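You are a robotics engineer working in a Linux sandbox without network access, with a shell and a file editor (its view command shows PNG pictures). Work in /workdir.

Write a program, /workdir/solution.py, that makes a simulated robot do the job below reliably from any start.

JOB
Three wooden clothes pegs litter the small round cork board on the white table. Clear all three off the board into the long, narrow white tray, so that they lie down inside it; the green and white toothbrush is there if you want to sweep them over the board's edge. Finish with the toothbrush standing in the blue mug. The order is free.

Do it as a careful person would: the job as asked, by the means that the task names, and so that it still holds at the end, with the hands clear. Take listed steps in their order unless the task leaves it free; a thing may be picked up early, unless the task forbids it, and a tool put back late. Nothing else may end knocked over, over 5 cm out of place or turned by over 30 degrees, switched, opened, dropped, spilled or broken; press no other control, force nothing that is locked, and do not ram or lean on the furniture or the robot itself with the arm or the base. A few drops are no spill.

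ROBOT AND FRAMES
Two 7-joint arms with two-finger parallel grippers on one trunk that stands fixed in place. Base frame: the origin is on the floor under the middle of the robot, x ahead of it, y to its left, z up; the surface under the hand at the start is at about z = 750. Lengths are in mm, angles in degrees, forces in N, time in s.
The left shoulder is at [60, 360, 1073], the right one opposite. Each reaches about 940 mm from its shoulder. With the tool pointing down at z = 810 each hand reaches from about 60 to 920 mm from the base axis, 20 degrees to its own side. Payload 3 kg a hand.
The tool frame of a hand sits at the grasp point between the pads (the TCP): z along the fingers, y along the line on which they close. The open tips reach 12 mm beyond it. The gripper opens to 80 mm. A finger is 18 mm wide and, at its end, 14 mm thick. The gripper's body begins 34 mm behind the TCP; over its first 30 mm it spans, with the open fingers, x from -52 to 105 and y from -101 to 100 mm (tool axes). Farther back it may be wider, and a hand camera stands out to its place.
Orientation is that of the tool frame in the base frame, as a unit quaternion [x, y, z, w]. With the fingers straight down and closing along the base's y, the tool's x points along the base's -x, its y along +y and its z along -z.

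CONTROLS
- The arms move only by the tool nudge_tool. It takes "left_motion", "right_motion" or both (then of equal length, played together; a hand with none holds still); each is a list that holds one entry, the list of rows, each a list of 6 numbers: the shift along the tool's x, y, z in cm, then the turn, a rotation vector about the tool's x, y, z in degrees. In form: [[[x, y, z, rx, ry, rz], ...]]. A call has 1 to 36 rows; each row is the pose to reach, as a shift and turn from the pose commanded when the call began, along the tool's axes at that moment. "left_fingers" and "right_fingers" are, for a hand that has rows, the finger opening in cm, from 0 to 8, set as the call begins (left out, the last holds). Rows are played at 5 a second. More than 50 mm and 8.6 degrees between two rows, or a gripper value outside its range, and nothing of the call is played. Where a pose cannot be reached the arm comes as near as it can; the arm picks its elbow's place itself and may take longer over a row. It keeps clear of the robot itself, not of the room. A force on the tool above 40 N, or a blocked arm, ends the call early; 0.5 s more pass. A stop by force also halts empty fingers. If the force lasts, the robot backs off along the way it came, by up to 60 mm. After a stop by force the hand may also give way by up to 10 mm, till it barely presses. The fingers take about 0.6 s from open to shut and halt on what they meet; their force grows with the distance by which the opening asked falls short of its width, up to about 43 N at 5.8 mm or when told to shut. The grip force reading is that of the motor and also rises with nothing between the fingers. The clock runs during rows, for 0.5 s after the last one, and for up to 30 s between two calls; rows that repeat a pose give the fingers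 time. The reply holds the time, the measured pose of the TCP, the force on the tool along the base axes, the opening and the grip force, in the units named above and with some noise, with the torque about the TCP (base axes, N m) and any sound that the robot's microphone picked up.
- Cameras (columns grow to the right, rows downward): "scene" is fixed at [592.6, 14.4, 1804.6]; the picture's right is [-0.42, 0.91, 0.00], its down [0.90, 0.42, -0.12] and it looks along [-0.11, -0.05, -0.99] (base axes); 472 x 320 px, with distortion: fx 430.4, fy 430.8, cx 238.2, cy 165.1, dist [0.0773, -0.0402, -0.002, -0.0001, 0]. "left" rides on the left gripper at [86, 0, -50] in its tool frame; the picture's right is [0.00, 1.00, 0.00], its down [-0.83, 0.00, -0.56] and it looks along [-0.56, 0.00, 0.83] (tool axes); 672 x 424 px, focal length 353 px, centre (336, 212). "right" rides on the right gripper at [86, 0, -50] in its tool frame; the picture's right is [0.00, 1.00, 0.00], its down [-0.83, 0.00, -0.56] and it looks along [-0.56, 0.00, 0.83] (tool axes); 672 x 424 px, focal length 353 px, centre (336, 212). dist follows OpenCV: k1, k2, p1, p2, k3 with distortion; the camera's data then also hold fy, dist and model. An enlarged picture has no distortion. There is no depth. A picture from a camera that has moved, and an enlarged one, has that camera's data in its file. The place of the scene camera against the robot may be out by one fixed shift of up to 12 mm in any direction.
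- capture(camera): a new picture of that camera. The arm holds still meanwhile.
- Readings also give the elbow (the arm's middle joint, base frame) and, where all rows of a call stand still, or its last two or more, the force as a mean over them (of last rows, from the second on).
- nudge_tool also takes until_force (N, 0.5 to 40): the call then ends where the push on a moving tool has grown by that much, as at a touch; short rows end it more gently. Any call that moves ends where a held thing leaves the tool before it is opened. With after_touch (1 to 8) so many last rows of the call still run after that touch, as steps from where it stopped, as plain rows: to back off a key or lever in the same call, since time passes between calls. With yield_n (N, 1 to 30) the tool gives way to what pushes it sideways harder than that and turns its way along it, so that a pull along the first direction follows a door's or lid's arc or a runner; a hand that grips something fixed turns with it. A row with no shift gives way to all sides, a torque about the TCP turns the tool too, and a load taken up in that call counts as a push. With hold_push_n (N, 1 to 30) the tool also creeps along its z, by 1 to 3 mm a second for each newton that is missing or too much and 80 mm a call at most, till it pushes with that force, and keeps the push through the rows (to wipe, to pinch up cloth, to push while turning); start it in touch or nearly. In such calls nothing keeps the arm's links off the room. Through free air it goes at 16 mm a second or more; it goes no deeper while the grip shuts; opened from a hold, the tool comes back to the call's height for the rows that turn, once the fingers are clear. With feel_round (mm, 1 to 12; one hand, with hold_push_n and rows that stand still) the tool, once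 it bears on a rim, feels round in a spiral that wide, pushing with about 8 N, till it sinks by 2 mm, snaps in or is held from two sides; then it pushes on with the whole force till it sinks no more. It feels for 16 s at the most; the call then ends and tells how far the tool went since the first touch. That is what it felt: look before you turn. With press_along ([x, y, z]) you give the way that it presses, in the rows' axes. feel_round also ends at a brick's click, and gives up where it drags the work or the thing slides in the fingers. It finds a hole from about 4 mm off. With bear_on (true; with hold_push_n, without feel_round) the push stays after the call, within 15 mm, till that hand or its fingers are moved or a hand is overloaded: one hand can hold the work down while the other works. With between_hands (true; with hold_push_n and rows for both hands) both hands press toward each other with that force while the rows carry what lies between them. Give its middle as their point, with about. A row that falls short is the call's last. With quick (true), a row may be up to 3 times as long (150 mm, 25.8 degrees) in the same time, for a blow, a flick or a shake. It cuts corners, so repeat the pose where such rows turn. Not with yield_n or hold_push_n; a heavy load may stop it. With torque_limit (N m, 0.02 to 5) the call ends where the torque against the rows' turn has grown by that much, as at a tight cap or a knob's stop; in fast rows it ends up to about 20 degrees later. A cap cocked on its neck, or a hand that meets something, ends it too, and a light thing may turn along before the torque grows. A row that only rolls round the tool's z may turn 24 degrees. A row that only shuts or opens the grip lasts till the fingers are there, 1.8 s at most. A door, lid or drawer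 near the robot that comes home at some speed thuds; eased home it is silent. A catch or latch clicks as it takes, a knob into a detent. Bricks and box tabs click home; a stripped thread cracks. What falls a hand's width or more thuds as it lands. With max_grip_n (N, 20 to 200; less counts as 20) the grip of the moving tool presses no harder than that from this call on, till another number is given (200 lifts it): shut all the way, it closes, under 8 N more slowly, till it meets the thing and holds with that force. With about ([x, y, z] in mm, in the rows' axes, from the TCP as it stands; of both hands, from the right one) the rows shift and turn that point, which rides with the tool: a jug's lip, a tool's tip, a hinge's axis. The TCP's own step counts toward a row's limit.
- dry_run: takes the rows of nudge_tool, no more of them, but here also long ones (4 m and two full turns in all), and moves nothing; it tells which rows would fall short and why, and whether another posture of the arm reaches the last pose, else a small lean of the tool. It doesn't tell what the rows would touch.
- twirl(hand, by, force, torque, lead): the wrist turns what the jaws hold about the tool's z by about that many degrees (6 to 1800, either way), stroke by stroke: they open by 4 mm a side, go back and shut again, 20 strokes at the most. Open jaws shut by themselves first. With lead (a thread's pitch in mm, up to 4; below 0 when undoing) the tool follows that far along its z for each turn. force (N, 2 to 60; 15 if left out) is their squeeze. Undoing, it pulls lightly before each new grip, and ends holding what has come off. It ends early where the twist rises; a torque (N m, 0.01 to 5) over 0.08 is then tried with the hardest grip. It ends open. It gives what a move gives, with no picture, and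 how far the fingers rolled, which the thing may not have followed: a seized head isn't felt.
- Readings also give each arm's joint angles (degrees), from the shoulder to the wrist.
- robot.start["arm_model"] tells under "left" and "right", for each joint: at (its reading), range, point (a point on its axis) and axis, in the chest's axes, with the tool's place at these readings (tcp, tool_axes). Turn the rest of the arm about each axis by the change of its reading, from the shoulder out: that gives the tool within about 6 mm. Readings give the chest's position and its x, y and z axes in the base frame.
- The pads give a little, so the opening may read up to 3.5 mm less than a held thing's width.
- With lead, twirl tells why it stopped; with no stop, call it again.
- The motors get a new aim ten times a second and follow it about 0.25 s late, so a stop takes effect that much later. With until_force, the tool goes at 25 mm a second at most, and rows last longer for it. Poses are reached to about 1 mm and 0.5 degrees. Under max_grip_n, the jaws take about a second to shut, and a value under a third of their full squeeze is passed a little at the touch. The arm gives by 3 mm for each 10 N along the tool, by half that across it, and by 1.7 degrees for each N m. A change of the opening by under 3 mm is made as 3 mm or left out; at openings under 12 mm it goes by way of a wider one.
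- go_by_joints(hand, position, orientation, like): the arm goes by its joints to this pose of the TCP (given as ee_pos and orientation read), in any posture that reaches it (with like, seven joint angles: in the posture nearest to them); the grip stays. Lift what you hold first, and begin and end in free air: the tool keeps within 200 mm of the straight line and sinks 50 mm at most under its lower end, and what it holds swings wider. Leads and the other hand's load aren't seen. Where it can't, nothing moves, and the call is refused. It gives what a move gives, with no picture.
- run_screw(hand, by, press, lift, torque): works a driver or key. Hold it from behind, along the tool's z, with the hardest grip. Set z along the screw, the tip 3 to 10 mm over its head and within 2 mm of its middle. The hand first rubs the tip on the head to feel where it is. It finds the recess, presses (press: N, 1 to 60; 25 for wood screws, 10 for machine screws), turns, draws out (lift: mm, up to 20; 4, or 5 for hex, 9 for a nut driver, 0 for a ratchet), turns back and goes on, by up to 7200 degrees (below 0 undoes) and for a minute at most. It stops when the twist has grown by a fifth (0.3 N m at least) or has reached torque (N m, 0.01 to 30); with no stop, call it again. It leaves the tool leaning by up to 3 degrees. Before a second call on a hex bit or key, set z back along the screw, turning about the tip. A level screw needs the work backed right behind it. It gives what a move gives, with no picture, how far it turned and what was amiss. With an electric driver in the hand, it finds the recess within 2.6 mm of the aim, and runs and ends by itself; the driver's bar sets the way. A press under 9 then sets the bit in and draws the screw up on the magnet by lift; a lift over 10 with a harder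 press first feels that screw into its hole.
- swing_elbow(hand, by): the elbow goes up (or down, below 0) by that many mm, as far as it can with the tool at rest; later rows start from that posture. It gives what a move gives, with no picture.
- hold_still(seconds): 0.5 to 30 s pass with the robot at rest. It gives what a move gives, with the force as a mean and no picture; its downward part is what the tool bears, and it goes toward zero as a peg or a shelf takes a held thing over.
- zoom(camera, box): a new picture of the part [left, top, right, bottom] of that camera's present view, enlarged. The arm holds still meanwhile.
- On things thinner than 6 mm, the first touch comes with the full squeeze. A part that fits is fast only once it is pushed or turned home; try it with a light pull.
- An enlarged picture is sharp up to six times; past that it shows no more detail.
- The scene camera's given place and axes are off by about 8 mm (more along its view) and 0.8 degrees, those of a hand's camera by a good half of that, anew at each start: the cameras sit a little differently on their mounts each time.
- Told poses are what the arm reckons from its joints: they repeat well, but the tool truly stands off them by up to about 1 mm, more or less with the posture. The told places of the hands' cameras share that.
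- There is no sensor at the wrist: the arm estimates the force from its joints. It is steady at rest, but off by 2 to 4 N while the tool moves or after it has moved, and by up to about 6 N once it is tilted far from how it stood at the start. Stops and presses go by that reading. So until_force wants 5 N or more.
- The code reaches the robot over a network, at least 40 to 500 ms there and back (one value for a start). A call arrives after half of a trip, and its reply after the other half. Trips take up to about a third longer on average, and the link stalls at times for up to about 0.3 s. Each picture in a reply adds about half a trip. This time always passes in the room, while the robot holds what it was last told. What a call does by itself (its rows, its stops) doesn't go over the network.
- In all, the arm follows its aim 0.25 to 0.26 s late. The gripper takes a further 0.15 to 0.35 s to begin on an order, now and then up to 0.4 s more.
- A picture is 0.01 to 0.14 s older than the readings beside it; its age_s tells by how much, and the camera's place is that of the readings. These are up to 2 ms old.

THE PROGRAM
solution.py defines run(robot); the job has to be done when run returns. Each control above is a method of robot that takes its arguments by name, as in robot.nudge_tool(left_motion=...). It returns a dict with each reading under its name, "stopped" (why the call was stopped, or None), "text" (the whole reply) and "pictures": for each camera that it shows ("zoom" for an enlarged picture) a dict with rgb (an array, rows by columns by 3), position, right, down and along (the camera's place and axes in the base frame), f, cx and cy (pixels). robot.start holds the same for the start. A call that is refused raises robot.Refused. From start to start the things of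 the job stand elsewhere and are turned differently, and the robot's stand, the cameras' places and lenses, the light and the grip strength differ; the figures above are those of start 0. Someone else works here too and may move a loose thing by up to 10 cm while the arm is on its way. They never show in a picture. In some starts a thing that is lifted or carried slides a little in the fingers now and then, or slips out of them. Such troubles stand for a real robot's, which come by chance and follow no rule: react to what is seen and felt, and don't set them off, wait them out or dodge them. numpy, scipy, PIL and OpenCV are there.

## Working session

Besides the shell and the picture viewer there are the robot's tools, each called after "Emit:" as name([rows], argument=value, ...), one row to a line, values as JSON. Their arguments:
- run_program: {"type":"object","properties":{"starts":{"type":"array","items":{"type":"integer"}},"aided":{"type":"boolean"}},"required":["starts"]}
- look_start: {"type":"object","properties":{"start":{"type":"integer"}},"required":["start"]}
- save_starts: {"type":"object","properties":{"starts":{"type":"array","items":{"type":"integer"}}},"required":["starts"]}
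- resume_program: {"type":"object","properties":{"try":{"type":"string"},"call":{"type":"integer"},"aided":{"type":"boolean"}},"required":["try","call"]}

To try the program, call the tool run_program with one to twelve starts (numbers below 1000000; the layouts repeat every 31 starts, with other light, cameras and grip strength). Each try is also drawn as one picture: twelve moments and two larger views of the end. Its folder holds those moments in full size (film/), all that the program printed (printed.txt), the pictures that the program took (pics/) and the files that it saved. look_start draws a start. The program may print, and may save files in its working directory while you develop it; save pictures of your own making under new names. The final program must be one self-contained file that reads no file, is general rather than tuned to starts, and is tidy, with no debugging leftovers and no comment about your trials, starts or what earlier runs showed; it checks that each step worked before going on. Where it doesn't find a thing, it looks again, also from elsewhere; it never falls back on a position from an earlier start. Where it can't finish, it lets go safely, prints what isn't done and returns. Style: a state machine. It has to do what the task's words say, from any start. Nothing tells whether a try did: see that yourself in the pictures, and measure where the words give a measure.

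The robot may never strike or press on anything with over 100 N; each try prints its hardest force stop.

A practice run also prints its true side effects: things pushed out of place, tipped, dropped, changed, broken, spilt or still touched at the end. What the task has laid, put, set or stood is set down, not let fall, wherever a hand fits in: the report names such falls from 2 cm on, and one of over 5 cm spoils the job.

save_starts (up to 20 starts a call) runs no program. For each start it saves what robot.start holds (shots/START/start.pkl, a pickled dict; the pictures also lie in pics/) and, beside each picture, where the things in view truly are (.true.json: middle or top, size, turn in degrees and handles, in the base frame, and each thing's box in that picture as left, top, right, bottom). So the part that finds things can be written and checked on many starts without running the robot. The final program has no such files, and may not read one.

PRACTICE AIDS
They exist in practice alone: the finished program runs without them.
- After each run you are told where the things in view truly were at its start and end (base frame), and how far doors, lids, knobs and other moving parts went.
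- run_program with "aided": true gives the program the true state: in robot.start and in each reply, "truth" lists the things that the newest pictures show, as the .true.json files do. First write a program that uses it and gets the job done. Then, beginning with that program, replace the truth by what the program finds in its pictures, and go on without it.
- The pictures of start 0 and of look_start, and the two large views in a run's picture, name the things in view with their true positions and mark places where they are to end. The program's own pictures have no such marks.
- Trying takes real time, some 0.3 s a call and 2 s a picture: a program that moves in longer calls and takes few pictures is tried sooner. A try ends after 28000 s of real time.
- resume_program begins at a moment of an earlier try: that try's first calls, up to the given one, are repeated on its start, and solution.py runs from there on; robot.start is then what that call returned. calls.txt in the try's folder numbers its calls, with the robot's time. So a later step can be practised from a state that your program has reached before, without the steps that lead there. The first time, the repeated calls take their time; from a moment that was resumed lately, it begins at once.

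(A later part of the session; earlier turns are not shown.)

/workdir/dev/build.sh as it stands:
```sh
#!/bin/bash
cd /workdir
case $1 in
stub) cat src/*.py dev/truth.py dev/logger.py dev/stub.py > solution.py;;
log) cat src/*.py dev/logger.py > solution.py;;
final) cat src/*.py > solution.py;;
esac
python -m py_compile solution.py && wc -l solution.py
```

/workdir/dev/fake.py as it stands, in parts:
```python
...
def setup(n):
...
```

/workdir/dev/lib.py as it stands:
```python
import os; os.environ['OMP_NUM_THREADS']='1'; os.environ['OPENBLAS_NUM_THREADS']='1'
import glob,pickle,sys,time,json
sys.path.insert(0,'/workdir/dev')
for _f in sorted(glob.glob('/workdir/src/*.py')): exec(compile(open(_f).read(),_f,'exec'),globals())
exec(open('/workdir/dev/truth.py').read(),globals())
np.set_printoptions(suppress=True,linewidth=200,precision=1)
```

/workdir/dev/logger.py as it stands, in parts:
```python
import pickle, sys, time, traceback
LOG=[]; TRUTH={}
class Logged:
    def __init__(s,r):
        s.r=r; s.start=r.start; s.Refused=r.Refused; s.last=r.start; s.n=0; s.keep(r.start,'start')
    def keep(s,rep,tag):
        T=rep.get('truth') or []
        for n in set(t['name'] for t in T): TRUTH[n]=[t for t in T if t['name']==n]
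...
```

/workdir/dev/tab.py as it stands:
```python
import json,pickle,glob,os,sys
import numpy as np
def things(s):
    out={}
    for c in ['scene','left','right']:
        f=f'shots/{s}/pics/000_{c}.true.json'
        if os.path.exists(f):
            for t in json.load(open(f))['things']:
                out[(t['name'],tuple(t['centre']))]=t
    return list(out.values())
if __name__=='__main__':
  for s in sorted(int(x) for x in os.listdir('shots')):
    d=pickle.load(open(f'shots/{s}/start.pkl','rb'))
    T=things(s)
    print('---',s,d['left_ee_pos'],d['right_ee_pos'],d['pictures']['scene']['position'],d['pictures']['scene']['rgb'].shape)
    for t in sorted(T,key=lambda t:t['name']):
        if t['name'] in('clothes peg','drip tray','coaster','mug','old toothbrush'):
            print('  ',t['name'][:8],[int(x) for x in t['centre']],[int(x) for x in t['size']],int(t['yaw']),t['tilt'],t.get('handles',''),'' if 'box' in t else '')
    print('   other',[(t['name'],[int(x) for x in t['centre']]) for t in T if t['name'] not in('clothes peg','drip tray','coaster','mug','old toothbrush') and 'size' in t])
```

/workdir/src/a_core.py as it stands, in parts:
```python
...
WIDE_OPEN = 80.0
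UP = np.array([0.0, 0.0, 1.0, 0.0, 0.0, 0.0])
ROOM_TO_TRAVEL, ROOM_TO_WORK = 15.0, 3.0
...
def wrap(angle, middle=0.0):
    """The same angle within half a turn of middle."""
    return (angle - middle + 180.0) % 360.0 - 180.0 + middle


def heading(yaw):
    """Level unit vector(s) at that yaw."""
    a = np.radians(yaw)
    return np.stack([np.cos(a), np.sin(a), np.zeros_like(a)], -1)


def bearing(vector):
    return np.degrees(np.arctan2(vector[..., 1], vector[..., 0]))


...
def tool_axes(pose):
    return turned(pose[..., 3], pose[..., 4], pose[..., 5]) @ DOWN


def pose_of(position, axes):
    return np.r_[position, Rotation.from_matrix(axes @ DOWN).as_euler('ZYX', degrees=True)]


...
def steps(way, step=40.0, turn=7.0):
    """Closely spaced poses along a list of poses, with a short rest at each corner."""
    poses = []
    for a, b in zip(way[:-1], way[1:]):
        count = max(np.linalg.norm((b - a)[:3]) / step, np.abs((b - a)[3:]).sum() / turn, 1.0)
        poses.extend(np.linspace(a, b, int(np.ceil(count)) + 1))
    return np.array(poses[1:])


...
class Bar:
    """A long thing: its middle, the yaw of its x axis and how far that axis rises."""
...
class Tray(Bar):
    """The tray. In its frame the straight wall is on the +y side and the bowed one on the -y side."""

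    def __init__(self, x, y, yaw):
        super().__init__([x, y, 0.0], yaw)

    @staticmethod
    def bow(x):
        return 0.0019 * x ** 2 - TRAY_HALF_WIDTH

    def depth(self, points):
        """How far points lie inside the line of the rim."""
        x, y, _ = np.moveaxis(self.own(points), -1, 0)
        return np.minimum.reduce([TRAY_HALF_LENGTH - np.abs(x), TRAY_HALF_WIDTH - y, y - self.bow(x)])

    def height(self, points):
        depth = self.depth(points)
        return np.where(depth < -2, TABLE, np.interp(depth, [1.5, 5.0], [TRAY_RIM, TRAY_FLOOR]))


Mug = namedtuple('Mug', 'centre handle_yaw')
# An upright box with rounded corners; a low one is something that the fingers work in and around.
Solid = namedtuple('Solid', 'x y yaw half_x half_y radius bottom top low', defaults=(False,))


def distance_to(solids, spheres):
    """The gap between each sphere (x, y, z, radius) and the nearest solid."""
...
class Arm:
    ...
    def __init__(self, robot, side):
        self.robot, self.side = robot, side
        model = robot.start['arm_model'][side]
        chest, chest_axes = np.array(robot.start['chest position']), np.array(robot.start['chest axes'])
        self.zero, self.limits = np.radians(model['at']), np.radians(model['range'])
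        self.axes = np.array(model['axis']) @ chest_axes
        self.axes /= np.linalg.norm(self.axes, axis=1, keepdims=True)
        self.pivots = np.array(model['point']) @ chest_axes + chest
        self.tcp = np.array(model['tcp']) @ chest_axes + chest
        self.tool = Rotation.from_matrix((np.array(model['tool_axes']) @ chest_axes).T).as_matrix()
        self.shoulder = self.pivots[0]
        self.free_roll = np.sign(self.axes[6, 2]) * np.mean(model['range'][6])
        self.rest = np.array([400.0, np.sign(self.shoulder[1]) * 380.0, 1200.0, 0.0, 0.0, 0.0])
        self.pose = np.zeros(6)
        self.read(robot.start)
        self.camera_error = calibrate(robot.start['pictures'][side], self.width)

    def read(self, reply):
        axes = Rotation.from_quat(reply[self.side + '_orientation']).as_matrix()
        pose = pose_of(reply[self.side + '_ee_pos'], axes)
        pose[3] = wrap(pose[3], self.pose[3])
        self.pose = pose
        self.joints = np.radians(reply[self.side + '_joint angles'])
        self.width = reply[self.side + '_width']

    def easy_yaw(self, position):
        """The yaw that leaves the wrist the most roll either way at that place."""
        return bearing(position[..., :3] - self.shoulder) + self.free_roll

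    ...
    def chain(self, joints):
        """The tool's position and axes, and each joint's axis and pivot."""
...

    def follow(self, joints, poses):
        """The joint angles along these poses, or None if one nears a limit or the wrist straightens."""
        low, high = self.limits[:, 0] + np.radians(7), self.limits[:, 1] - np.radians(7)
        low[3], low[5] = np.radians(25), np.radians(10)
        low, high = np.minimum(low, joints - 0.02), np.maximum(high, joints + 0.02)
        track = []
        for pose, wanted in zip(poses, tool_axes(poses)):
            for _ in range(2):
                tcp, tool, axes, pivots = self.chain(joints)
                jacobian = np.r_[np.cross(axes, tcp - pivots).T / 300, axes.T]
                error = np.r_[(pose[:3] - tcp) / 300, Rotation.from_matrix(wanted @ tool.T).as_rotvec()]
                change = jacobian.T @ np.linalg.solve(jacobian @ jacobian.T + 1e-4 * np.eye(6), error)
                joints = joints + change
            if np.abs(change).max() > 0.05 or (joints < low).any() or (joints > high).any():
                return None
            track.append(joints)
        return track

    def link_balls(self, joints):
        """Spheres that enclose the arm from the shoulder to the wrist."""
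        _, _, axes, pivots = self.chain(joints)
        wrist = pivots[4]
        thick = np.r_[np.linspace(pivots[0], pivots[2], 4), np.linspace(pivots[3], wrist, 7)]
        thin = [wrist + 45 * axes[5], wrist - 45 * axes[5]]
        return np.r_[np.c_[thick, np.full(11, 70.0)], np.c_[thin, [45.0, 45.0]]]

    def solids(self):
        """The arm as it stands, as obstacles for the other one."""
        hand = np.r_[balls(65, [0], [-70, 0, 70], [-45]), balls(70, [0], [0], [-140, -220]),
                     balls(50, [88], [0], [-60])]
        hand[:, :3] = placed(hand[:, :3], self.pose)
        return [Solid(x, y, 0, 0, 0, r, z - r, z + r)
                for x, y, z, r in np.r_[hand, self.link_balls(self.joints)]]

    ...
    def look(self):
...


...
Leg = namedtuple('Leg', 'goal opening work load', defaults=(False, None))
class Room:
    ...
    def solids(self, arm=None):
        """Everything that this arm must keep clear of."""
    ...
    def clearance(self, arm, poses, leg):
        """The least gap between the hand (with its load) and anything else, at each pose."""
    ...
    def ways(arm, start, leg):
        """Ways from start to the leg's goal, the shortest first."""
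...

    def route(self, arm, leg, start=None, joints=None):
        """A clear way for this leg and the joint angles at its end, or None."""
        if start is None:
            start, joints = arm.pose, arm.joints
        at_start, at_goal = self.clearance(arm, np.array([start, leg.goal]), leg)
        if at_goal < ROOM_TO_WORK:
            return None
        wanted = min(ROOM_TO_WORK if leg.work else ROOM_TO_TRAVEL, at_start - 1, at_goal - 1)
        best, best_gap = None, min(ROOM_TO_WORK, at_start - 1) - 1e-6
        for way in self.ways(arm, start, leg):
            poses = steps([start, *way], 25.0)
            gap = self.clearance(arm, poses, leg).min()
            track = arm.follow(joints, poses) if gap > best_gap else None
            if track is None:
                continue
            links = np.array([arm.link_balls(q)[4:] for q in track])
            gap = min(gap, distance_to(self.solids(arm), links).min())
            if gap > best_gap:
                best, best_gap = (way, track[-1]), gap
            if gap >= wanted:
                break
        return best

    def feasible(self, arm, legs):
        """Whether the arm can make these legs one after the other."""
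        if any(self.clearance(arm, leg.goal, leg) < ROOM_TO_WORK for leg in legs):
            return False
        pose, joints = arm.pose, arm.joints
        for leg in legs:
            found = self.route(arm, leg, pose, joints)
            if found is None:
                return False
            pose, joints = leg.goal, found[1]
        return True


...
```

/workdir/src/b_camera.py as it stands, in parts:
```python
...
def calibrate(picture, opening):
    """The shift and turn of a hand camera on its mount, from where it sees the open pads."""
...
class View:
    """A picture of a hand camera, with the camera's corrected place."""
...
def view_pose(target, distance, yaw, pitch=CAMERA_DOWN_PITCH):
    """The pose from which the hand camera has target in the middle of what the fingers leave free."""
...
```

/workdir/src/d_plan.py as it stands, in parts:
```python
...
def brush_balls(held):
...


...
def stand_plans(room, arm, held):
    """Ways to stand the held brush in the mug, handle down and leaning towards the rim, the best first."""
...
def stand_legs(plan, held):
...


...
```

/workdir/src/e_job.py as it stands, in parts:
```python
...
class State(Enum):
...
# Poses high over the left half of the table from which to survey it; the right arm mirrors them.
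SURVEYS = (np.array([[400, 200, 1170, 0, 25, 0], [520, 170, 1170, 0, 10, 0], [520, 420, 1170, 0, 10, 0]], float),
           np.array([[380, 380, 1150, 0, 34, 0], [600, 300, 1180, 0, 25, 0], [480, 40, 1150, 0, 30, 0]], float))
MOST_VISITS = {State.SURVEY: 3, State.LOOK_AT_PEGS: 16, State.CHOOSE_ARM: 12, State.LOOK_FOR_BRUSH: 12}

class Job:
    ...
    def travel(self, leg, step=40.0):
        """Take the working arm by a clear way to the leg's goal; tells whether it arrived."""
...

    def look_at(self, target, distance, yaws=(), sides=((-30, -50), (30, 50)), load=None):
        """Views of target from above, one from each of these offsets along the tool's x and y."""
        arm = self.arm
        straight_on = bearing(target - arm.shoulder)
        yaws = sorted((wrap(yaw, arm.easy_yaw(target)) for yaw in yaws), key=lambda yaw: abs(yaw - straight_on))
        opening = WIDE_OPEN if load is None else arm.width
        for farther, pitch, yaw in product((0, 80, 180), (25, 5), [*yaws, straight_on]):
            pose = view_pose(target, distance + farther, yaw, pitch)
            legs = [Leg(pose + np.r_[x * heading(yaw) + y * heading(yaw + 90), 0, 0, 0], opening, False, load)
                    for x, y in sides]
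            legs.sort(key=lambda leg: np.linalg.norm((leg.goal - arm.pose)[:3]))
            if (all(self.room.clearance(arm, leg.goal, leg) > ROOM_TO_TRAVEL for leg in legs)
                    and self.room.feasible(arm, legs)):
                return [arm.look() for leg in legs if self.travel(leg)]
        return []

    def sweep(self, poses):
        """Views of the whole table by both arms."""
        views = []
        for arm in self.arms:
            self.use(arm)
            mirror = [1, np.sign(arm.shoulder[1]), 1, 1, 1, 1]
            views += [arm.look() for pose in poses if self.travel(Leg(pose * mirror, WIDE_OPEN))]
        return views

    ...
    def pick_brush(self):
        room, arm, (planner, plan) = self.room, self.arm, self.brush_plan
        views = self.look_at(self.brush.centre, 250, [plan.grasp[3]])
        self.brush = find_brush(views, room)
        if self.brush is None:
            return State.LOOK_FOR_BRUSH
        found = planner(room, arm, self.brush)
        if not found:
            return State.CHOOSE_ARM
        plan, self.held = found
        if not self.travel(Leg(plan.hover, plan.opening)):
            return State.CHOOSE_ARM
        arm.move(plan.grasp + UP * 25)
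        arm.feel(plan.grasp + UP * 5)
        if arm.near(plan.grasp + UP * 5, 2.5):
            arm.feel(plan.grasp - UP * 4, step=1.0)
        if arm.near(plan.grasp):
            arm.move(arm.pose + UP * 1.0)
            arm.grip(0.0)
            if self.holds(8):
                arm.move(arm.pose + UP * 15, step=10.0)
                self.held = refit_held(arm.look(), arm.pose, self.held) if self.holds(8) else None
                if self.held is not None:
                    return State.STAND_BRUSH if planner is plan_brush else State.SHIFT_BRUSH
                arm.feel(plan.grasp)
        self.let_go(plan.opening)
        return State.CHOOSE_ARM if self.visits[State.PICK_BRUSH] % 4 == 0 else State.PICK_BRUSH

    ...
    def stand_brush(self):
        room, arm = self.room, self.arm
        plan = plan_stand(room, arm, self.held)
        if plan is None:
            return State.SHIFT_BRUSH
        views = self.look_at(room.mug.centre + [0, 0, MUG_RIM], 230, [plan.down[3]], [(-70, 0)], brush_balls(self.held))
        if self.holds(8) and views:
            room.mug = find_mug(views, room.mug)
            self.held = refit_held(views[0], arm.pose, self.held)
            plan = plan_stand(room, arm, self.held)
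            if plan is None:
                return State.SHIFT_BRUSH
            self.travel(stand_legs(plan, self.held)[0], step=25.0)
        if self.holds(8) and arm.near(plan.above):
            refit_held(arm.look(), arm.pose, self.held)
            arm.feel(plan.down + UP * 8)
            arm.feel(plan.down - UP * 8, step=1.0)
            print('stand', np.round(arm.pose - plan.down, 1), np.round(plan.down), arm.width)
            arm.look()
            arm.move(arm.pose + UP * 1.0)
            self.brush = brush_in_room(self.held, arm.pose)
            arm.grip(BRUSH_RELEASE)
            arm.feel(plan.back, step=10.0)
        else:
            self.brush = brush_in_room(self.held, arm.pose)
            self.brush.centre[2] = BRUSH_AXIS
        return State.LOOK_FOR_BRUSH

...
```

Emit:
run_program(starts=[3,30], aided=true)

```text
start 3: the program ran to its end; ended at 624 s after 355 calls; force stops 0; side effects: none; picture: runs/006_start3/film.png
truly, at the start (base frame, mm): clothes peg middle [682.0, 270.0, 784.0], turned -148.0 degrees; drip tray middle [621.0, 204.0, 761.0], turned -147.0 degrees; clothes peg middle [711.0, 223.0, 784.0], turned -148.0 degrees; clothes peg middle [696.0, 246.0, 784.0], turned -148.0 degrees; old toothbrush middle [457.0, -43.0, 758.0], turned 31.0 degrees; mug middle [698.0, -19.0, 797.0], turned -5.0 degrees; spray bottle trigger middle [630.0, -155.0, 975.0], turned to -0.0 degrees (shut 0.0, open 20.0); spray bottle middle [665.0, -167.0, 885.0], turned -20.0 degrees; measuring jug middle [670.0, -322.0, 822.0], turned -90.0 degrees; coaster middle [702.0, 243.0, 776.0], turned -148.0 degrees; blue cold water paddle middle [900.0, 398.0, 950.0], turned to -0.0 degrees (shut 0.0, open 20.0)
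truly, at the end (base frame, mm): clothes peg middle [600.0, 205.0, 758.0], turned -143.0 degrees; drip tray middle [621.0, 204.0, 761.0], turned -147.0 degrees; clothes peg middle [617.0, 177.0, 758.0], turned -147.0 degrees; clothes peg middle [612.0, 193.0, 758.0], turned -148.0 degrees; old toothbrush middle [460.0, 1.0, 758.0], turned 0.0 degrees; mug middle [698.0, -19.0, 797.0], turned -5.0 degrees; spray bottle trigger middle [630.0, -155.0, 975.0], turned to -0.0 degrees (shut 0.0, open 20.0)
truly, parts that move: spray bottle trigger turns from 0 (shut) to 20 (open) degrees: -0 at the start, -0 to -0 on the way, -0 at the end; blue cold water paddle turns from 0 (shut) to 20 (open) degrees: -0 at the start, -0 to -0 on the way, -0 at the end
6] nominal [[16.2, 0.0, 21.3], [49.7, -0.0, 39.2]]
259   450s PICK_BRUSH -> STAND_BRUSH right [404, 0, 781, 0, 28, 0] w8.2 cpu 0.5
   held centre [18.   0.2 18.2] handle [49.2 -0.8 39.4] nominal [[16.2, 0.0, 21.3], [49.7, -0.0, 39.2]]
271   466s STAND_BRUSH -> SHIFT_BRUSH right [659, -28, 994, 29, 25, 0] w8.2 cpu 4.2
273   472s SHIFT_BRUSH -> LOOK_FOR_BRUSH right [484, 0, 812, 0, 28, 0] w40.1 cpu 1.0
278   489s LOOK_FOR_BRUSH -> CHOOSE_ARM right [482, 88, 976, 42, 25, 0] w80.0 cpu 0.1
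282   492s CHOOSE_ARM -> PICK_BRUSH right [397, -380, 1199, 0, 0, 0] w80.0 cpu 0.6
   held centre [18.3  0.3 18.5] handle [49.9  0.  40.1] nominal [[16.2, -0.0, 21.3], [49.7, -0.0, 39.2]]
283   495s PICK_BRUSH -> STAND_BRUSH right [485, 0, 782, 1, 28, 0] w7.7 cpu 0.8
   held centre [18.1  0.3 18. ] handle [49.7 -0.5 40.3] nominal [[16.2, -0.0, 21.3], [49.7, -0.0, 39.2]]
295   511s STAND_BRUSH -> SHIFT_BRUSH right [658, -28, 995, 29, 25, 0] w7.7 cpu 4.9
297   516s SHIFT_BRUSH -> LOOK_FOR_BRUSH right [444, -1, 812, 0, 28, 0] w39.7 cpu 0.8
302   533s LOOK_FOR_BRUSH -> CHOOSE_ARM right [438, 86, 976, 45, 25, 0] w79.8 cpu 0.1
306   536s CHOOSE_ARM -> PICK_BRUSH right [397, -381, 1200, 0, 0, 0] w79.8 cpu 0.3
   held centre [17.9  0.5 17.8] handle [49.5  0.7 39.3] nominal [[16.2, 0.0, 21.3], [49.7, -0.0, 39.2]]
307   540s PICK_BRUSH -> STAND_BRUSH right [444, -1, 781, 0, 28, 0] w7.8 cpu 0.5
   held centre [17.6  1.1 18.7] handle [49.2  1.4 40. ] nominal [[16.2, 0.0, 21.3], [49.7, -0.0, 39.2]]
319   554s STAND_BRUSH -> SHIFT_BRUSH right [659, -28, 994, 29, 25, 0] w7.7 cpu 3.8
321   559s SHIFT_BRUSH -> LOOK_FOR_BRUSH right [404, 41, 812, 0, 28, 0] w39.7 cpu 0.7
326   574s LOOK_FOR_BRUSH -> CHOOSE_ARM right [380, -41, 978, 51, 5, 1] w79.8 cpu 0.1
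330   578s CHOOSE_ARM -> PICK_BRUSH right [400, -379, 1202, 0, 0, 0] w79.8 cpu 0.6
   held centre [17.8 -0.4 17.8] handle [49.  -1.2 40. ] nominal [[16.2, -0.0, 21.3], [49.7, 0.0, 39.2]]
331   581s PICK_BRUSH -> STAND_BRUSH right [404, 41, 781, -1, 28, 0] w8.0 cpu 0.7
   held centre [17.3 -0.2 18.3] handle [49.3 -0.6 39.7] nominal [[16.2, -0.0, 21.3], [49.7, 0.0, 39.2]]
343   596s STAND_BRUSH -> SHIFT_BRUSH right [659, -27, 995, 29, 25, 0] w7.9 cpu 4.8
345   599s SHIFT_BRUSH -> LOOK_FOR_BRUSH right [484, 1, 812, 0, 28, 0] w39.8 cpu 1.2
350   617s LOOK_FOR_BRUSH -> CHOOSE_ARM right [483, 88, 976, 42, 25, 0] w79.8 cpu 0.1
Not done: the toothbrush does not stand in the mug.
354   620s FINISH -> None right [400, -381, 1198, 0, 0, 0] w79.8 cpu 0.0

start 30: the program ran to its end; ended at 176 s after 101 calls; force stops 0; side effects: none; picture: runs/006_start30/film.png
truly, at the start (base frame, mm): clothes peg middle [694.0, -72.0, 784.0], turned 84.0 degrees; drip tray middle [679.0, 16.0, 761.0], turned 85.0 degrees; clothes peg middle [638.0, -67.0, 784.0], turned 84.0 degrees; clothes peg middle [666.0, -70.0, 784.0], turned 84.0 degrees; old toothbrush middle [512.0, -58.0, 758.0], turned 172.0 degrees; mug middle [690.0, -174.0, 797.0], turned 1.0 degrees; spray bottle trigger middle [580.0, -314.0, 975.0], turned to -0.0 degrees (shut 0.0, open 20.0); spray bottle middle [615.0, -326.0, 885.0], turned -20.0 degrees; blue cold water paddle middle [850.0, 348.0, 950.0], turned to -0.0 degrees (shut 0.0, open 20.0); coaster middle [660.0, -71.0, 776.0], turned 84.0 degrees; measuring jug middle [620.0, -481.0, 822.0], turned -90.0 degrees
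truly, at the end (base frame, mm): clothes peg middle [685.0, 13.0, 758.0], turned 85.0 degrees; drip tray middle [676.0, 16.0, 761.0], turned 85.0 degrees; clothes peg middle [658.0, 36.0, 758.0], turned 85.0 degrees; clothes peg middle [671.0, 23.0, 758.0], turned -95.0 degrees; old toothbrush middle [690.0, -183.0, 838.0], turned -26.0 degrees; mug middle [690.0, -174.0, 797.0], turned 1.0 degrees; spray bottle trigger middle [580.0, -314.0, 975.0], turned to -0.0 degrees (shut 0.0, open 20.0); spray bottle middle [615.0, -326.0, 885.0], turned -20.0 degrees
truly, parts that move: spray bottle trigger turns from 0 (shut) to 20 (open) degrees: -0 at the start, -0 to -0 on the way, -0 at the end; blue cold water paddle turns from 0 (shut) to 20 (open) degrees: -0 at the start, -0 to -0 on the way, -0 at the end; red hot water paddle turns from 0 (shut) to 20 (open) degrees: -0 at the start, -0 to -0 on the way, -0 at the end
  0     0s SURVEY -> LOOK_AT_PEGS right [521, -418, 1169, 0, 10, 0] w79.9 cpu 0.3
   pegs [([-86.0, -23.0, 784.0], -1, 0), ([-86.0, 33.0, 784.0], -1, 0), ([-87.0, 5.0, 784.0], -1, 0)]
 14    16s LOOK_AT_PEGS -> PICK_PEG right [659, 38, 921, 175, 25, 0] w79.9 cpu 1.1
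 19    25s PICK_PEG -> PLACE_PEG right [639, -68, 796, 174, 28, 0] w71.0 cpu 0.0
 24    32s PLACE_PEG -> LOOK_AT_PEGS right [660, 35, 813, 175, 28, 0] w78.0 cpu 0.0
   pegs [([-87.0, -23.0, 784.0], 0, 0), ([18.0, 20.0, 758.0], 0, 0), ([-87.0, 5.0, 784.0], 0, 0)]
 31    45s LOOK_AT_PEGS -> PICK_PEG right [592, -55, 923, 175, 25, 0] w78.0 cpu 1.6
 35    48s PICK_PEG -> PLACE_PEG right [668, -38, 795, 85, 15, 0] w11.0 cpu 0.1
 41    58s PLACE_PEG -> LOOK_AT_PEGS right [670, -11, 819, -95, 15, 0] w18.0 cpu 0.1
   pegs [([-102.0, -26.0, 784.0], 2, 0), ([18.0, 19.0, 758.0], 0, 0), ([7.0, 5.0, 758.0], -180, 0)]
 49    74s LOOK_AT_PEGS -> PICK_PEG right [590, -56, 922, 175, 25, 0] w79.7 cpu 5.6
 54    86s PICK_PEG -> PLACE_PEG right [692, -89, 794, 87, 15, 0] w11.3 cpu 0.1
 59   100s PLACE_PEG -> LOOK_AT_PEGS right [685, 13, 833, 85, 15, 0] w18.2 cpu 0.0
   pegs [([-2.0, -10.0, 758.0], 0, 0), ([18.0, 19.0, 758.0], 0, 0), ([7.0, 5.0, 758.0], -180, 0)]
 66   111s LOOK_AT_PEGS -> CHOOSE_ARM right [588, -56, 923, 175, 25, 0] w79.7 cpu 0.4
 70   117s CHOOSE_ARM -> PICK_BRUSH right [399, -380, 1200, 0, 0, 0] w79.7 cpu 0.5
   held centre [17.7 -0.  18.5] handle [49.6 -0.4 40.1] nominal [[16.2, 0.0, 21.3], [49.7, -0.0, 39.2]]
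 72   124s PICK_BRUSH -> STAND_BRUSH right [488, -55, 781, 172, 28, 0] w7.9 cpu 0.6
   held centre [18.6 -0.6 18.1] handle [49.3 -1.  39.1] nominal [[16.2, 0.0, 21.3], [49.7, -0.0, 39.2]]
   held centre [18.8 -0.5 18.2] handle [50.1 -0.9 39.9] nominal [[16.2, 0.0, 21.3], [49.7, -0.0, 39.2]]
stand [ 0.6 -1.  -1.  -0.   0.1  0.1] [ 694. -188.  870.  -30.  -36.    0.] 7.9
 85   144s STAND_BRUSH -> LOOK_FOR_BRUSH right [658, -167, 926, -30, -36, 0] w25.9 cpu 0.7
 96   168s LOOK_FOR_BRUSH -> FINISH right [646, -253, 1064, 15, 5, 0] w79.9 cpu 0.3
100   173s FINISH -> None right [400, -380, 1200, 0, 0, 0] w79.9 cpu 0.0
```

View /workdir/runs/006_start30/film.png

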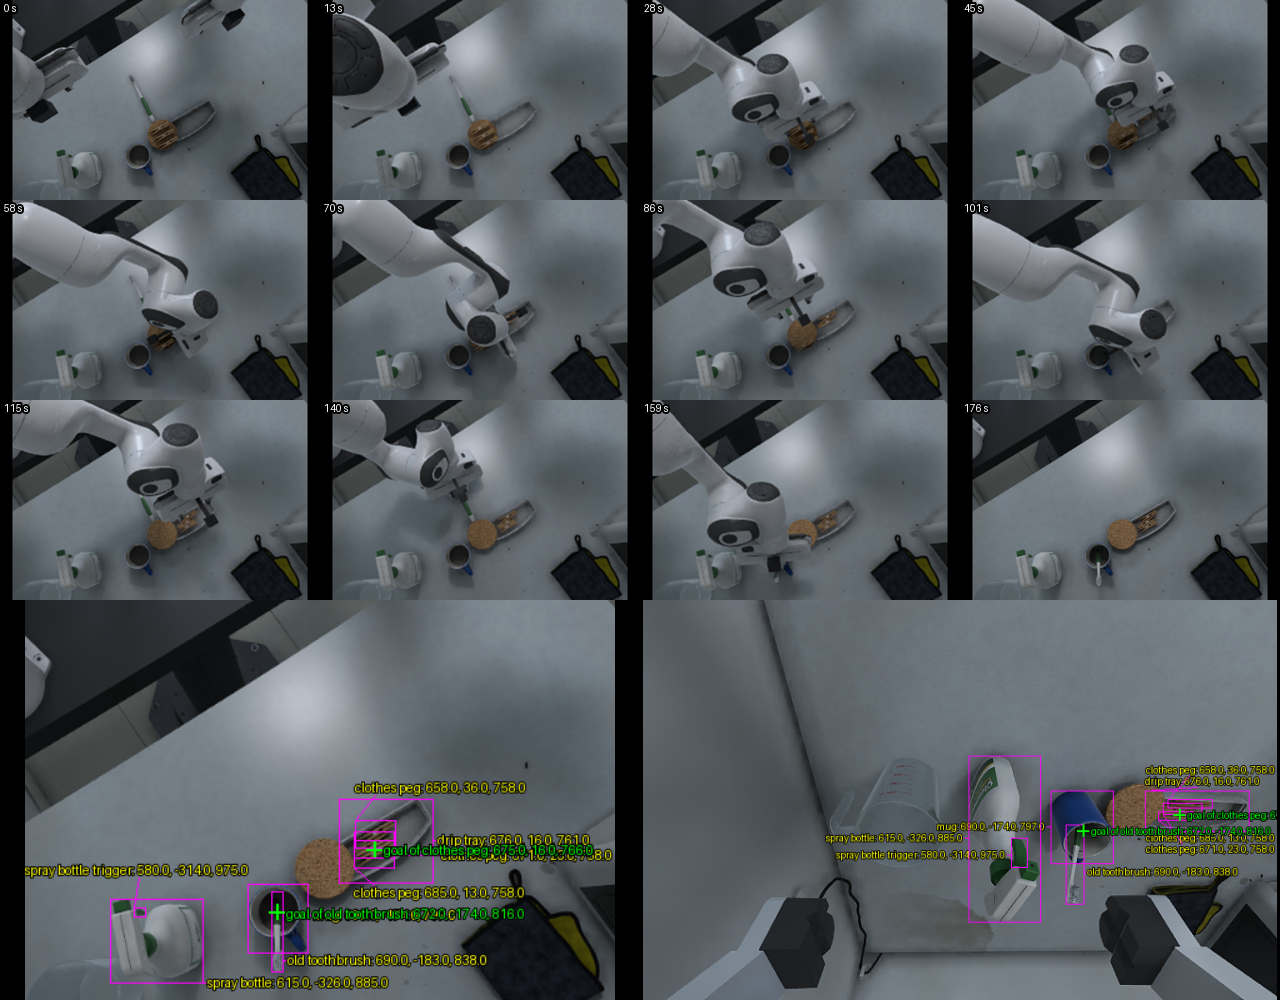

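```bash
cd /workdir; cat >> dev/lib.py <<'E'
def load(run):
    L=pickle.load(open(f'/workdir/runs/{run}/log.pkl','rb')); err={}
    for e in L:
        e['pic']['rgb']=cv2.imdecode(e['pic']['rgb'],1)
        if e['tag']=='start': err[e['cam']]=calibrate(e['pic'],e['state'][e['cam']+'_width'])
    for e in L:
        e['view']=View(e['pic'],err[e['cam']]); st=e['state']; h=e['cam']
        e['pose']=pose_of(st[h+'_ee_pos'],Rotation.from_quat(st[h+'_orientation']).as_matrix())
    return L
def montage(ims,out,n=3,labels=None,scale=1):
    o=[]; H=max(i.shape[0] for i in ims); W=max(i.shape[1] for i in ims)
    for k,im in enumerate(ims):
        im=np.clip(im,0,255).astype(np.uint8)
        if im.ndim==2: im=np.dstack([im]*3)
        c=np.zeros((H,W,3),np.uint8); c[:im.shape[0],:im.shape[1]]=im
        if scale!=1: c=cv2.resize(c,None,fx=scale,fy=scale,interpolation=cv2.INTER_AREA)
        if labels: cv2.putText(c,str(labels[k]),(4,16),0,0.5,(255,255,0),1)
        o.append(c)
    while len(o)%n: o.append(o[0]*0)
    cv2.imwrite('/workdir/view/'+out,np.vstack([np.hstack(o[i:i+n]) for i in range(0,len(o),n)])[...,::-1])
E
cat > dev/show.py <<'E'
from lib import *
L=load(sys.argv[1]); idx=[int(x) for x in sys.argv[2:]] or range(len(L))
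montage([L[i]['pic']['rgb']*1.3 for i in idx],'m.png',n=4 if len(idx)>9 else 3,labels=[f"{i} {L[i]['tag']}" for i in idx],scale=0.6 if len(idx)>9 else 0.8)
E
python dev/show.py 006_start30
```

```text
(no output)
```

View /workdir/view/m.png

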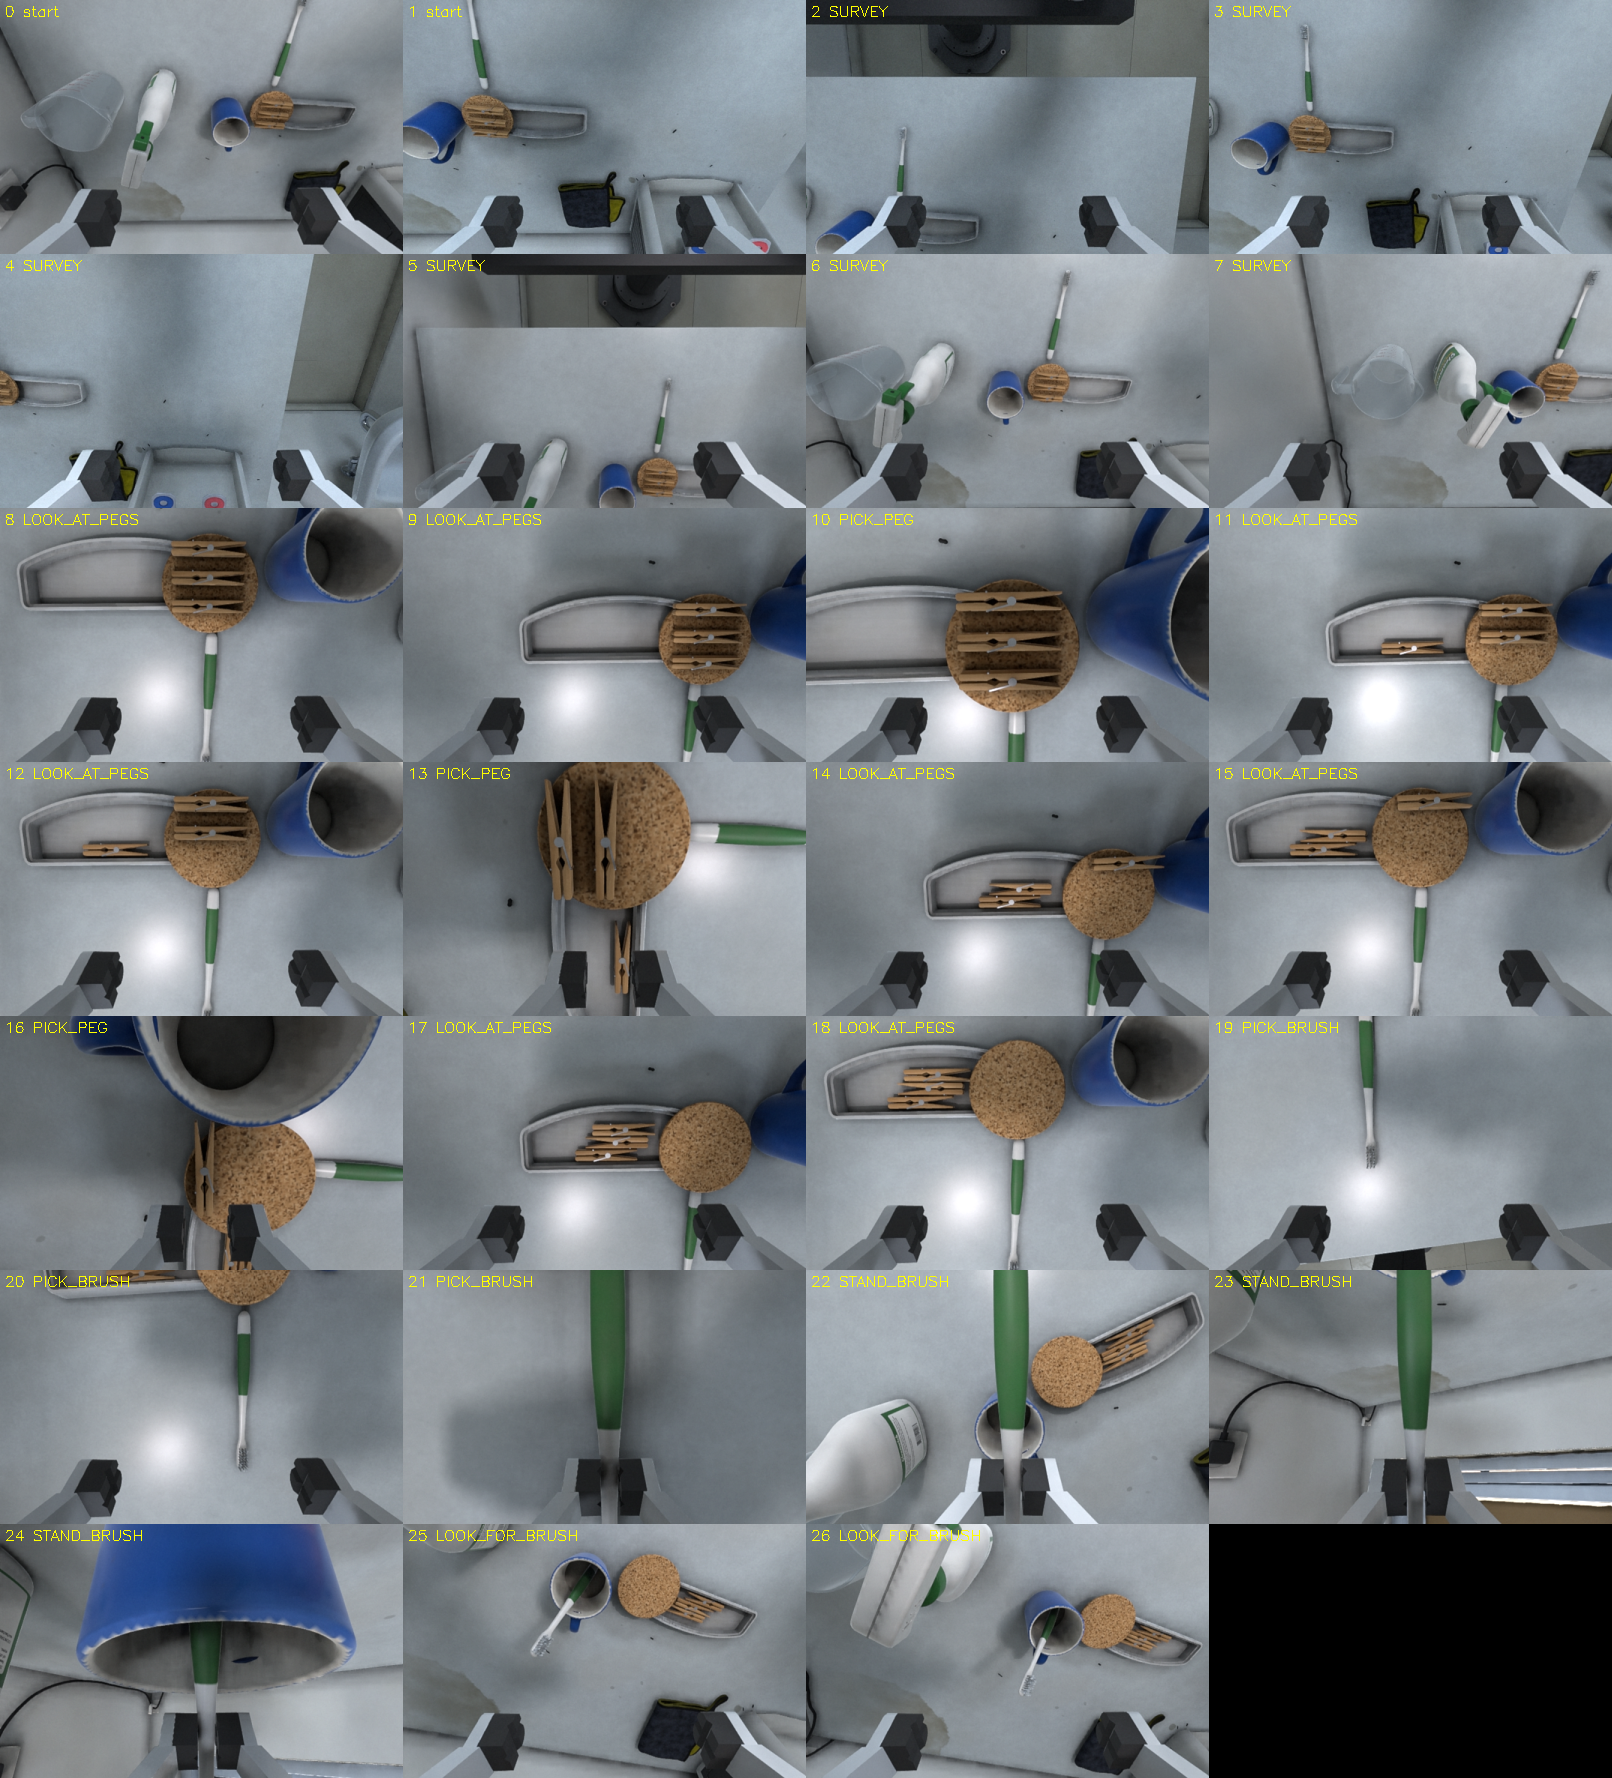

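```bash
cd /workdir; cat > dev/f3.py <<'E'
from fake import *
arms,room=setup(3); L=load('006_start3'); e=[e for e in L if e['tag']=='STAND_BRUSH'][-1]; a=arms[1]; room.brush=None
held=Bar([16.2,0,21.3],180,-28)
P=stand_plans(room,a,held)
print([(round(p.down[3]),round(p.down[4])) for p in P if room.feasible(a,stand_legs(p,held))])
a.read(e['state']); print(a.pose,np.degrees(a.joints))
for p in P[:14]:
    leg=stand_legs(p,held)[0]; out=[]
    for w in room.ways(a,a.pose,leg):
        poses=steps([a.pose,*w],25); g=room.clearance(a,poses,leg).min(); t=a.follow(a.joints,poses)
        out.append(f'{g:.0f}'+('x' if t is None else '/%.0f'%distance_to(room.solids(a),np.array([a.link_balls(q)[4:] for q in t])).min()))
    print(p.down.round(),' '.join(out))
E
python dev/f3.py
```

```text
[(-15, -42), (-30, -36), (-60, -48)]
[659.3 -27.4 995.3  29.3  24.8  -0.1] [ 13.   56.6  35.8  46.5 -25.6 108.1   9.3]
[701. -30. 874. -30. -42.   0.] -6/81 -4/91 -1x -3/91 -6x 9x 9x 9x 9x 9x 9x 9x 9x 9x 9x 9x 9x
[697. -36. 874. -45. -42.   0.] -9/90 -3/98 -4x -0x -6x 20x 20x 20x 20x 20x 20x 20x 20x 20x 20x 20x 20x
[699. -29. 876. -30. -48.   0.] -6/81 -5/89 -1x -3/97 -6x 12x 12x 12x 12x 12x 12x 12x 12x 12x 12x 12x 12x
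[704. -24. 874. -15. -42.   0.] -1/67 -1/69 3x -6/69 -6x 7x 7x 7x 7x 7x 7x 7x 7x 7x 7x 7x 7x
[692. -40. 874. -60. -42.   0.] -8x -1x -3x 1x -7x 20x 20x 20x 20x 20x 20x 20x 20x 20x 20x 20x 20x
[698. -37. 870. -45. -36.   0.] -9/88 -2/100 -3x 0/104 -6x 19x 19x 19x 19x 19x 19x 19x 19x 19x 19x 19x 19x
[696. -34. 876. -45. -48.   0.] -8x -3x -4x -1x -6x 20x 20x 20x 20x 20x 20x 20x 20x 20x 20x 20x 20x
[702. -24. 876. -15. -48.   0.] -2/68 -2/73 3x -7x -6x 7x 7x 7x 7x 7x 7x 7x 7x 7x 7x 7x 7x
[702. -31. 870. -30. -36.   0.] -6/80 -3/86 -0x -1/86 -6x 7x 7x 7x 7x 7x 7x 7x 7x 7x 7x 7x 7x
[705. -25. 870. -15. -36.   0.] -0/66 0/67 4x -5/67 -6x 7x 7x 7x 7x 7x 7x 7x 7x 7x 7x 7x 7x
[692. -41. 870. -60. -36.   0.] -8x -0x -2x 1x -7x 19x 19x 19x 19x 19x 19x 19x 19x 19x 19x 19x 19x
[691. -38. 876. -60. -48.   0.] -7x -1x -3x 0x -7x 20x 20x 20x 20x 20x 20x 20x 20x 20x 20x 20x 20x
[653. -11. 870. 165. -36.   0.] -7/66 -3/66 2/66 -12/67 -8x -3x 7x -9x -5x 7x 7x 7x 7x 7x 7x 7x 7x
[657. -30. 874. 210. -42.   0.] -14x -14x -16x -13x -15x -14x -16x -13x -15x 20x 20x 20x 20x 20x 20x 20x 20x
```

```bash
cd /workdir; python - <<'E'
s=open('src/a_core.py').read()
i=s.index("    def follow(self"); j=s.index("    def link_balls")
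s=s[:i]+'''    def solve(self, joints, poses):
        """Yield the joint angles at each pose, with whether the pose is reached in comfort."""
        low, high = self.limits[:, 0] + np.radians(7), self.limits[:, 1] - np.radians(7)
        low[3], low[5] = np.radians(25), np.radians(10)  # the elbow and the wrist stay bent
        low, high = np.minimum(low, joints - 0.02), np.maximum(high, joints + 0.02)
        for pose, wanted in zip(poses, tool_axes(poses)):
            for _ in range(2):
                tcp, tool, axes, pivots = self.chain(joints)
                jacobian = np.r_[np.cross(axes, tcp - pivots).T / 300, axes.T]
                error = np.r_[(pose[:3] - tcp) / 300, Rotation.from_matrix(wanted @ tool.T).as_rotvec()]
                change = jacobian.T @ np.linalg.solve(jacobian @ jacobian.T + 1e-4 * np.eye(6), error)
                joints = joints + change
            yield joints, np.abs(change).max() < 0.05 and (joints > low).all() and (joints < high).all()

    def follow(self, joints, poses):
        """The joint angles along these poses, or None if one of them is not reached in comfort."""
        track = []
        for joints, reached in self.solve(joints, poses):
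            if not reached:
                return None
            track.append(joints)
        return track

    def reaches(self, pose):
        return list(self.solve(self.zero, steps([self.first_pose, pose], 50.0, 10.0)))[-1][1]

'''+s[j:]
s=s.replace("""        self.read(robot.start)
""","""        self.read(robot.start)
        self.first_pose = self.pose
""")
i=s.index("    @staticmethod\n    def ways"); j=s.index("    def route(")
s=s[:i]+'''    @staticmethod
    def ways(start, leg):
        """Ways from start to the leg's goal, the shortest first."""
        goal = leg.goal
        yield [goal]
        if leg.work:
            return
        least = max(start[2], goal[2])
        for height in [least] + [z for z in (900, 960, 1020, 1080, 1150, 1230) if z > least + 20]:
            out, back = start + UP * (height - start[2]), goal + UP * (height - goal[2])
            yield [out, back, goal]
            yield [back, goal]
            yield [out, np.r_[back[:3], out[3:]], back, goal]
            yield [out, np.r_[out[:3], back[3:]], back, goal]
            for x, y in ((480, (out[1] + back[1]) / 2), (420, 0)):
                nearer = np.r_[x, y, height]
                yield [(start + out) / 2, np.r_[nearer, out[3:]], np.r_[nearer, back[3:]], back, goal]
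                yield [out, np.r_[nearer, (out[3] + back[3]) / 2, 5, 0], back, goal]

'''+s[j:]
s=s.replace("self.ways(arm, start, leg)","self.ways(start, leg)")
s=s.replace("if any(self.clearance(arm, leg.goal, leg) < ROOM_TO_WORK for leg in legs):","if any(self.clearance(arm, leg.goal, leg) < ROOM_TO_WORK or not arm.reaches(leg.goal) for leg in legs[::-1]):")
s=s.replace("""    for a, b in zip(way[:-1], way[1:]):
        count""","""    for a, b in zip(way[:-1], way[1:]):
        count""")
open('src/a_core.py','w').write(s)
s=open('src/e_job.py').read()
i=s.index("    def look_at(self"); j=s.index("    def sweep")
s=s[:i]+'''    def look_at(self, target, distance, yaws=(), pitches=(25, 5), spreads=STEREO, load=None):
        """Views of target from above, one from each offset of the first spread that the arm can make."""
        arm = self.arm
        straight_on = bearing(target - arm.shoulder)
        yaws = sorted((wrap(yaw, arm.easy_yaw(target)) for yaw in yaws), key=lambda yaw: abs(yaw - straight_on))
        opening = WIDE_OPEN if load is None else arm.width
        for farther, yaw, pitch, spread in product((0, 70, 160), [*yaws, straight_on], pitches, spreads):
            pose = view_pose(target, distance + farther, yaw, pitch)
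            legs = [Leg(pose + np.r_[ahead * heading(yaw) + left * heading(yaw + 90), 0, 0, 0], opening, False, load)
                    for ahead, left in spread]
            legs.sort(key=lambda leg: np.linalg.norm((leg.goal - arm.pose)[:3]))
            if (all(self.room.clearance(arm, leg.goal, leg) > ROOM_TO_TRAVEL for leg in legs)
                    and self.room.feasible(arm, legs)):
                return [arm.look() for leg in legs if self.travel(leg, 40.0 if load is None else 25.0)]
        return []

'''+s[j:]
s=s.replace("[[400, 200, 1170, 0, 25, 0], [520, 170, 1170, 0, 10, 0], [520, 420, 1170, 0, 10, 0]]","[[420, 200, 1170, 0, 22, 0], [480, 140, 1170, 0, -8, 0], [480, 420, 1170, 0, -10, 0]]")
s=s.replace("MOST_VISITS =","""# Sets of offsets (ahead, to the left) from which to look at a thing.
STEREO = ([(-30, -50), (30, 50)], [(-30, 50), (30, -50)])
PAST_THE_BRUSH = ([(-20, 85)], [(-20, -85)])
MOST_VISITS =""")
s=s.replace("[plan.down[3]], [(-70, 0)], brush_balls(self.held))","[plan.down[3]], (0, -15, 20), PAST_THE_BRUSH,\n                             brush_balls(self.held))")
s=s.replace("self.look_at(self.brush.centre, 250, [plan.grasp[3]])","self.look_at(self.brush.centre, 270, [plan.grasp[3]])")
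s=s.replace("State.LOOK_AT_PEGS: 16, State.CHOOSE_ARM: 12, State.LOOK_FOR_BRUSH: 12","State.LOOK_AT_PEGS: 7, State.CHOOSE_ARM: 4, State.LOOK_FOR_BRUSH: 4")
open('src/e_job.py','w').write(s)
s=open('dev/logger.py').read()
s=s.replace("LOG=[]; TRUTH={}","""LOG=[]; TRUTH={}
import builtins
OUT=open('trace.txt','w')
def print(*a):
    builtins.print(*a,file=OUT,flush=True)
    if str(a[0]).startswith(('Not done','Traceback')): builtins.print(*a)""")
open('dev/logger.py','w').write(s)
E
sed -i 's/room.ways(a,a.pose,leg)/room.ways(a.pose,leg)/' dev/f3.py; python dev/f3.py | cut -c1-200 | head -8; export PEGS=0; (timeout 560 python dev/fake.py $(seq 0 15) > view/f1.txt 2>&1 & timeout 560 python dev/fake.py $(seq 16 30) > view/f2.txt 2>&1; wait); cat view/f1.txt view/f2.txt | sed 's/0.0s | //g' | tr '\n' '|'; dev/build.sh stub
```

```text
[(-15, -42), (-30, -36)]
[659.3 -27.4 995.3  29.3  24.8  -0.1] [ 13.   56.6  35.8  46.5 -25.6 108.1   9.3]
[701. -30. 874. -30. -42.   0.] -6/81 -4/91 -4/91 -1x -3/91 9x 4x 9x 9x 9x 9/91 9x 9x 9x 9x 9x 9x 9x 9/91 9x 9x 9x 9x 9x 9x 9x 9/91 9x 9x 9x 9x 9x 9x 9x 9/91 9x 9x 9x 9x 9x 9x
[697. -36. 874. -45. -42.   0.] -9/90 -3/98 -3/98 -4x -0x 8x -0x 16x 9x 20x 11/112 19x 20x 20x 20x 20x 20x 20x 20/112 20x 20x 20x 20x 20x 20x 20x 20/112 20x 20x 20x 20x 20x 20x 20x 20/112 20x 20x 20x 
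[699. -29. 876. -30. -48.   0.] -6/81 -5/89 -5/89 -1x -3/97 9x 4x 12x 10x 12x 9/97 12x 12x 12x 12x 12x 12x 12x 12/97 12x 12x 12x 12x 12x 12x 12x 12/97 12x 12x 12x 12x 12x 12x 12x 12/97 12x 12x 12x 12x
[704. -24. 874. -15. -42.   0.] -1/67 -1/69 -1/69 3x -6/69 4x 4x 6x 6x 7x 7/69 7x 7x 7x 7x 7x 7x 7x 7/69 7x 7x 7x 7x 7x 7x 7x 7/70 7x 7x 7x 7x 7x 7x 7x 7/70 7x 7x 7x 7x 7x 7x
[692. -40. 874. -60. -42.   0.] -8x -1x -1x -3x 1x 8x -3x 16x 8x 20x 10x 20x 20x 20x 20x 20x 20x 20x 20x 20x 20x 20x 20x 20x 20x 20x 20x 20x 20x 20x 20x 20x 20x 20x 20x 20x 20x 20x 20x 20x 20x
[698. -37. 870. -45. -36.   0.] -9/88 -2/100 -2/100 -3x 0/104 8x -0x 16x 9x 19/104 11/104 19x 19x 19x 19x 19x 19x 19x 19/104 19x 19x 19x 19x 19x 19x 19x 19/104 19x 19x 19x 19x 19x 19x 19x 19/104 19x 1
Traceback (most recent call last):|  File "/workdir/dev/fake.py", line 45, in <module>|    tw=wrap(r[0].grasp[3]-brush.yaw); brush=Bar(placed(r[1].centre[None],r[2])[0],bearing(tool_axes(r[2])@r[1].axes[:,0])); out+=f'shift {a.side[0]} tw{tw:.0f} p{r[0].grasp[4]:.0f} o{r[0].opening:.0f} -> {brush.centre[:2].round()} {brush.yaw:.0f}; '; break|                                                                         ~^^^|IndexError: tuple index out of range|Traceback (most recent call last):|  File "/workdir/dev/fake.py", line 45, in <module>|    tw=wrap(r[0].grasp[3]-brush.yaw); brush=Bar(placed(r[1].centre[None],r[2])[0],bearing(tool_axes(r[2])@r[1].axes[:,0])); out+=f'shift {a.side[0]} tw{tw:.0f} p{r[0].grasp[4]:.0f} o{r[0].opening:.0f} -> {brush.centre[:2].round()} {brush.yaw:.0f}; '; break|                                                                         ~^^^|IndexError: tuple index out of range|1122 solution.py
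```

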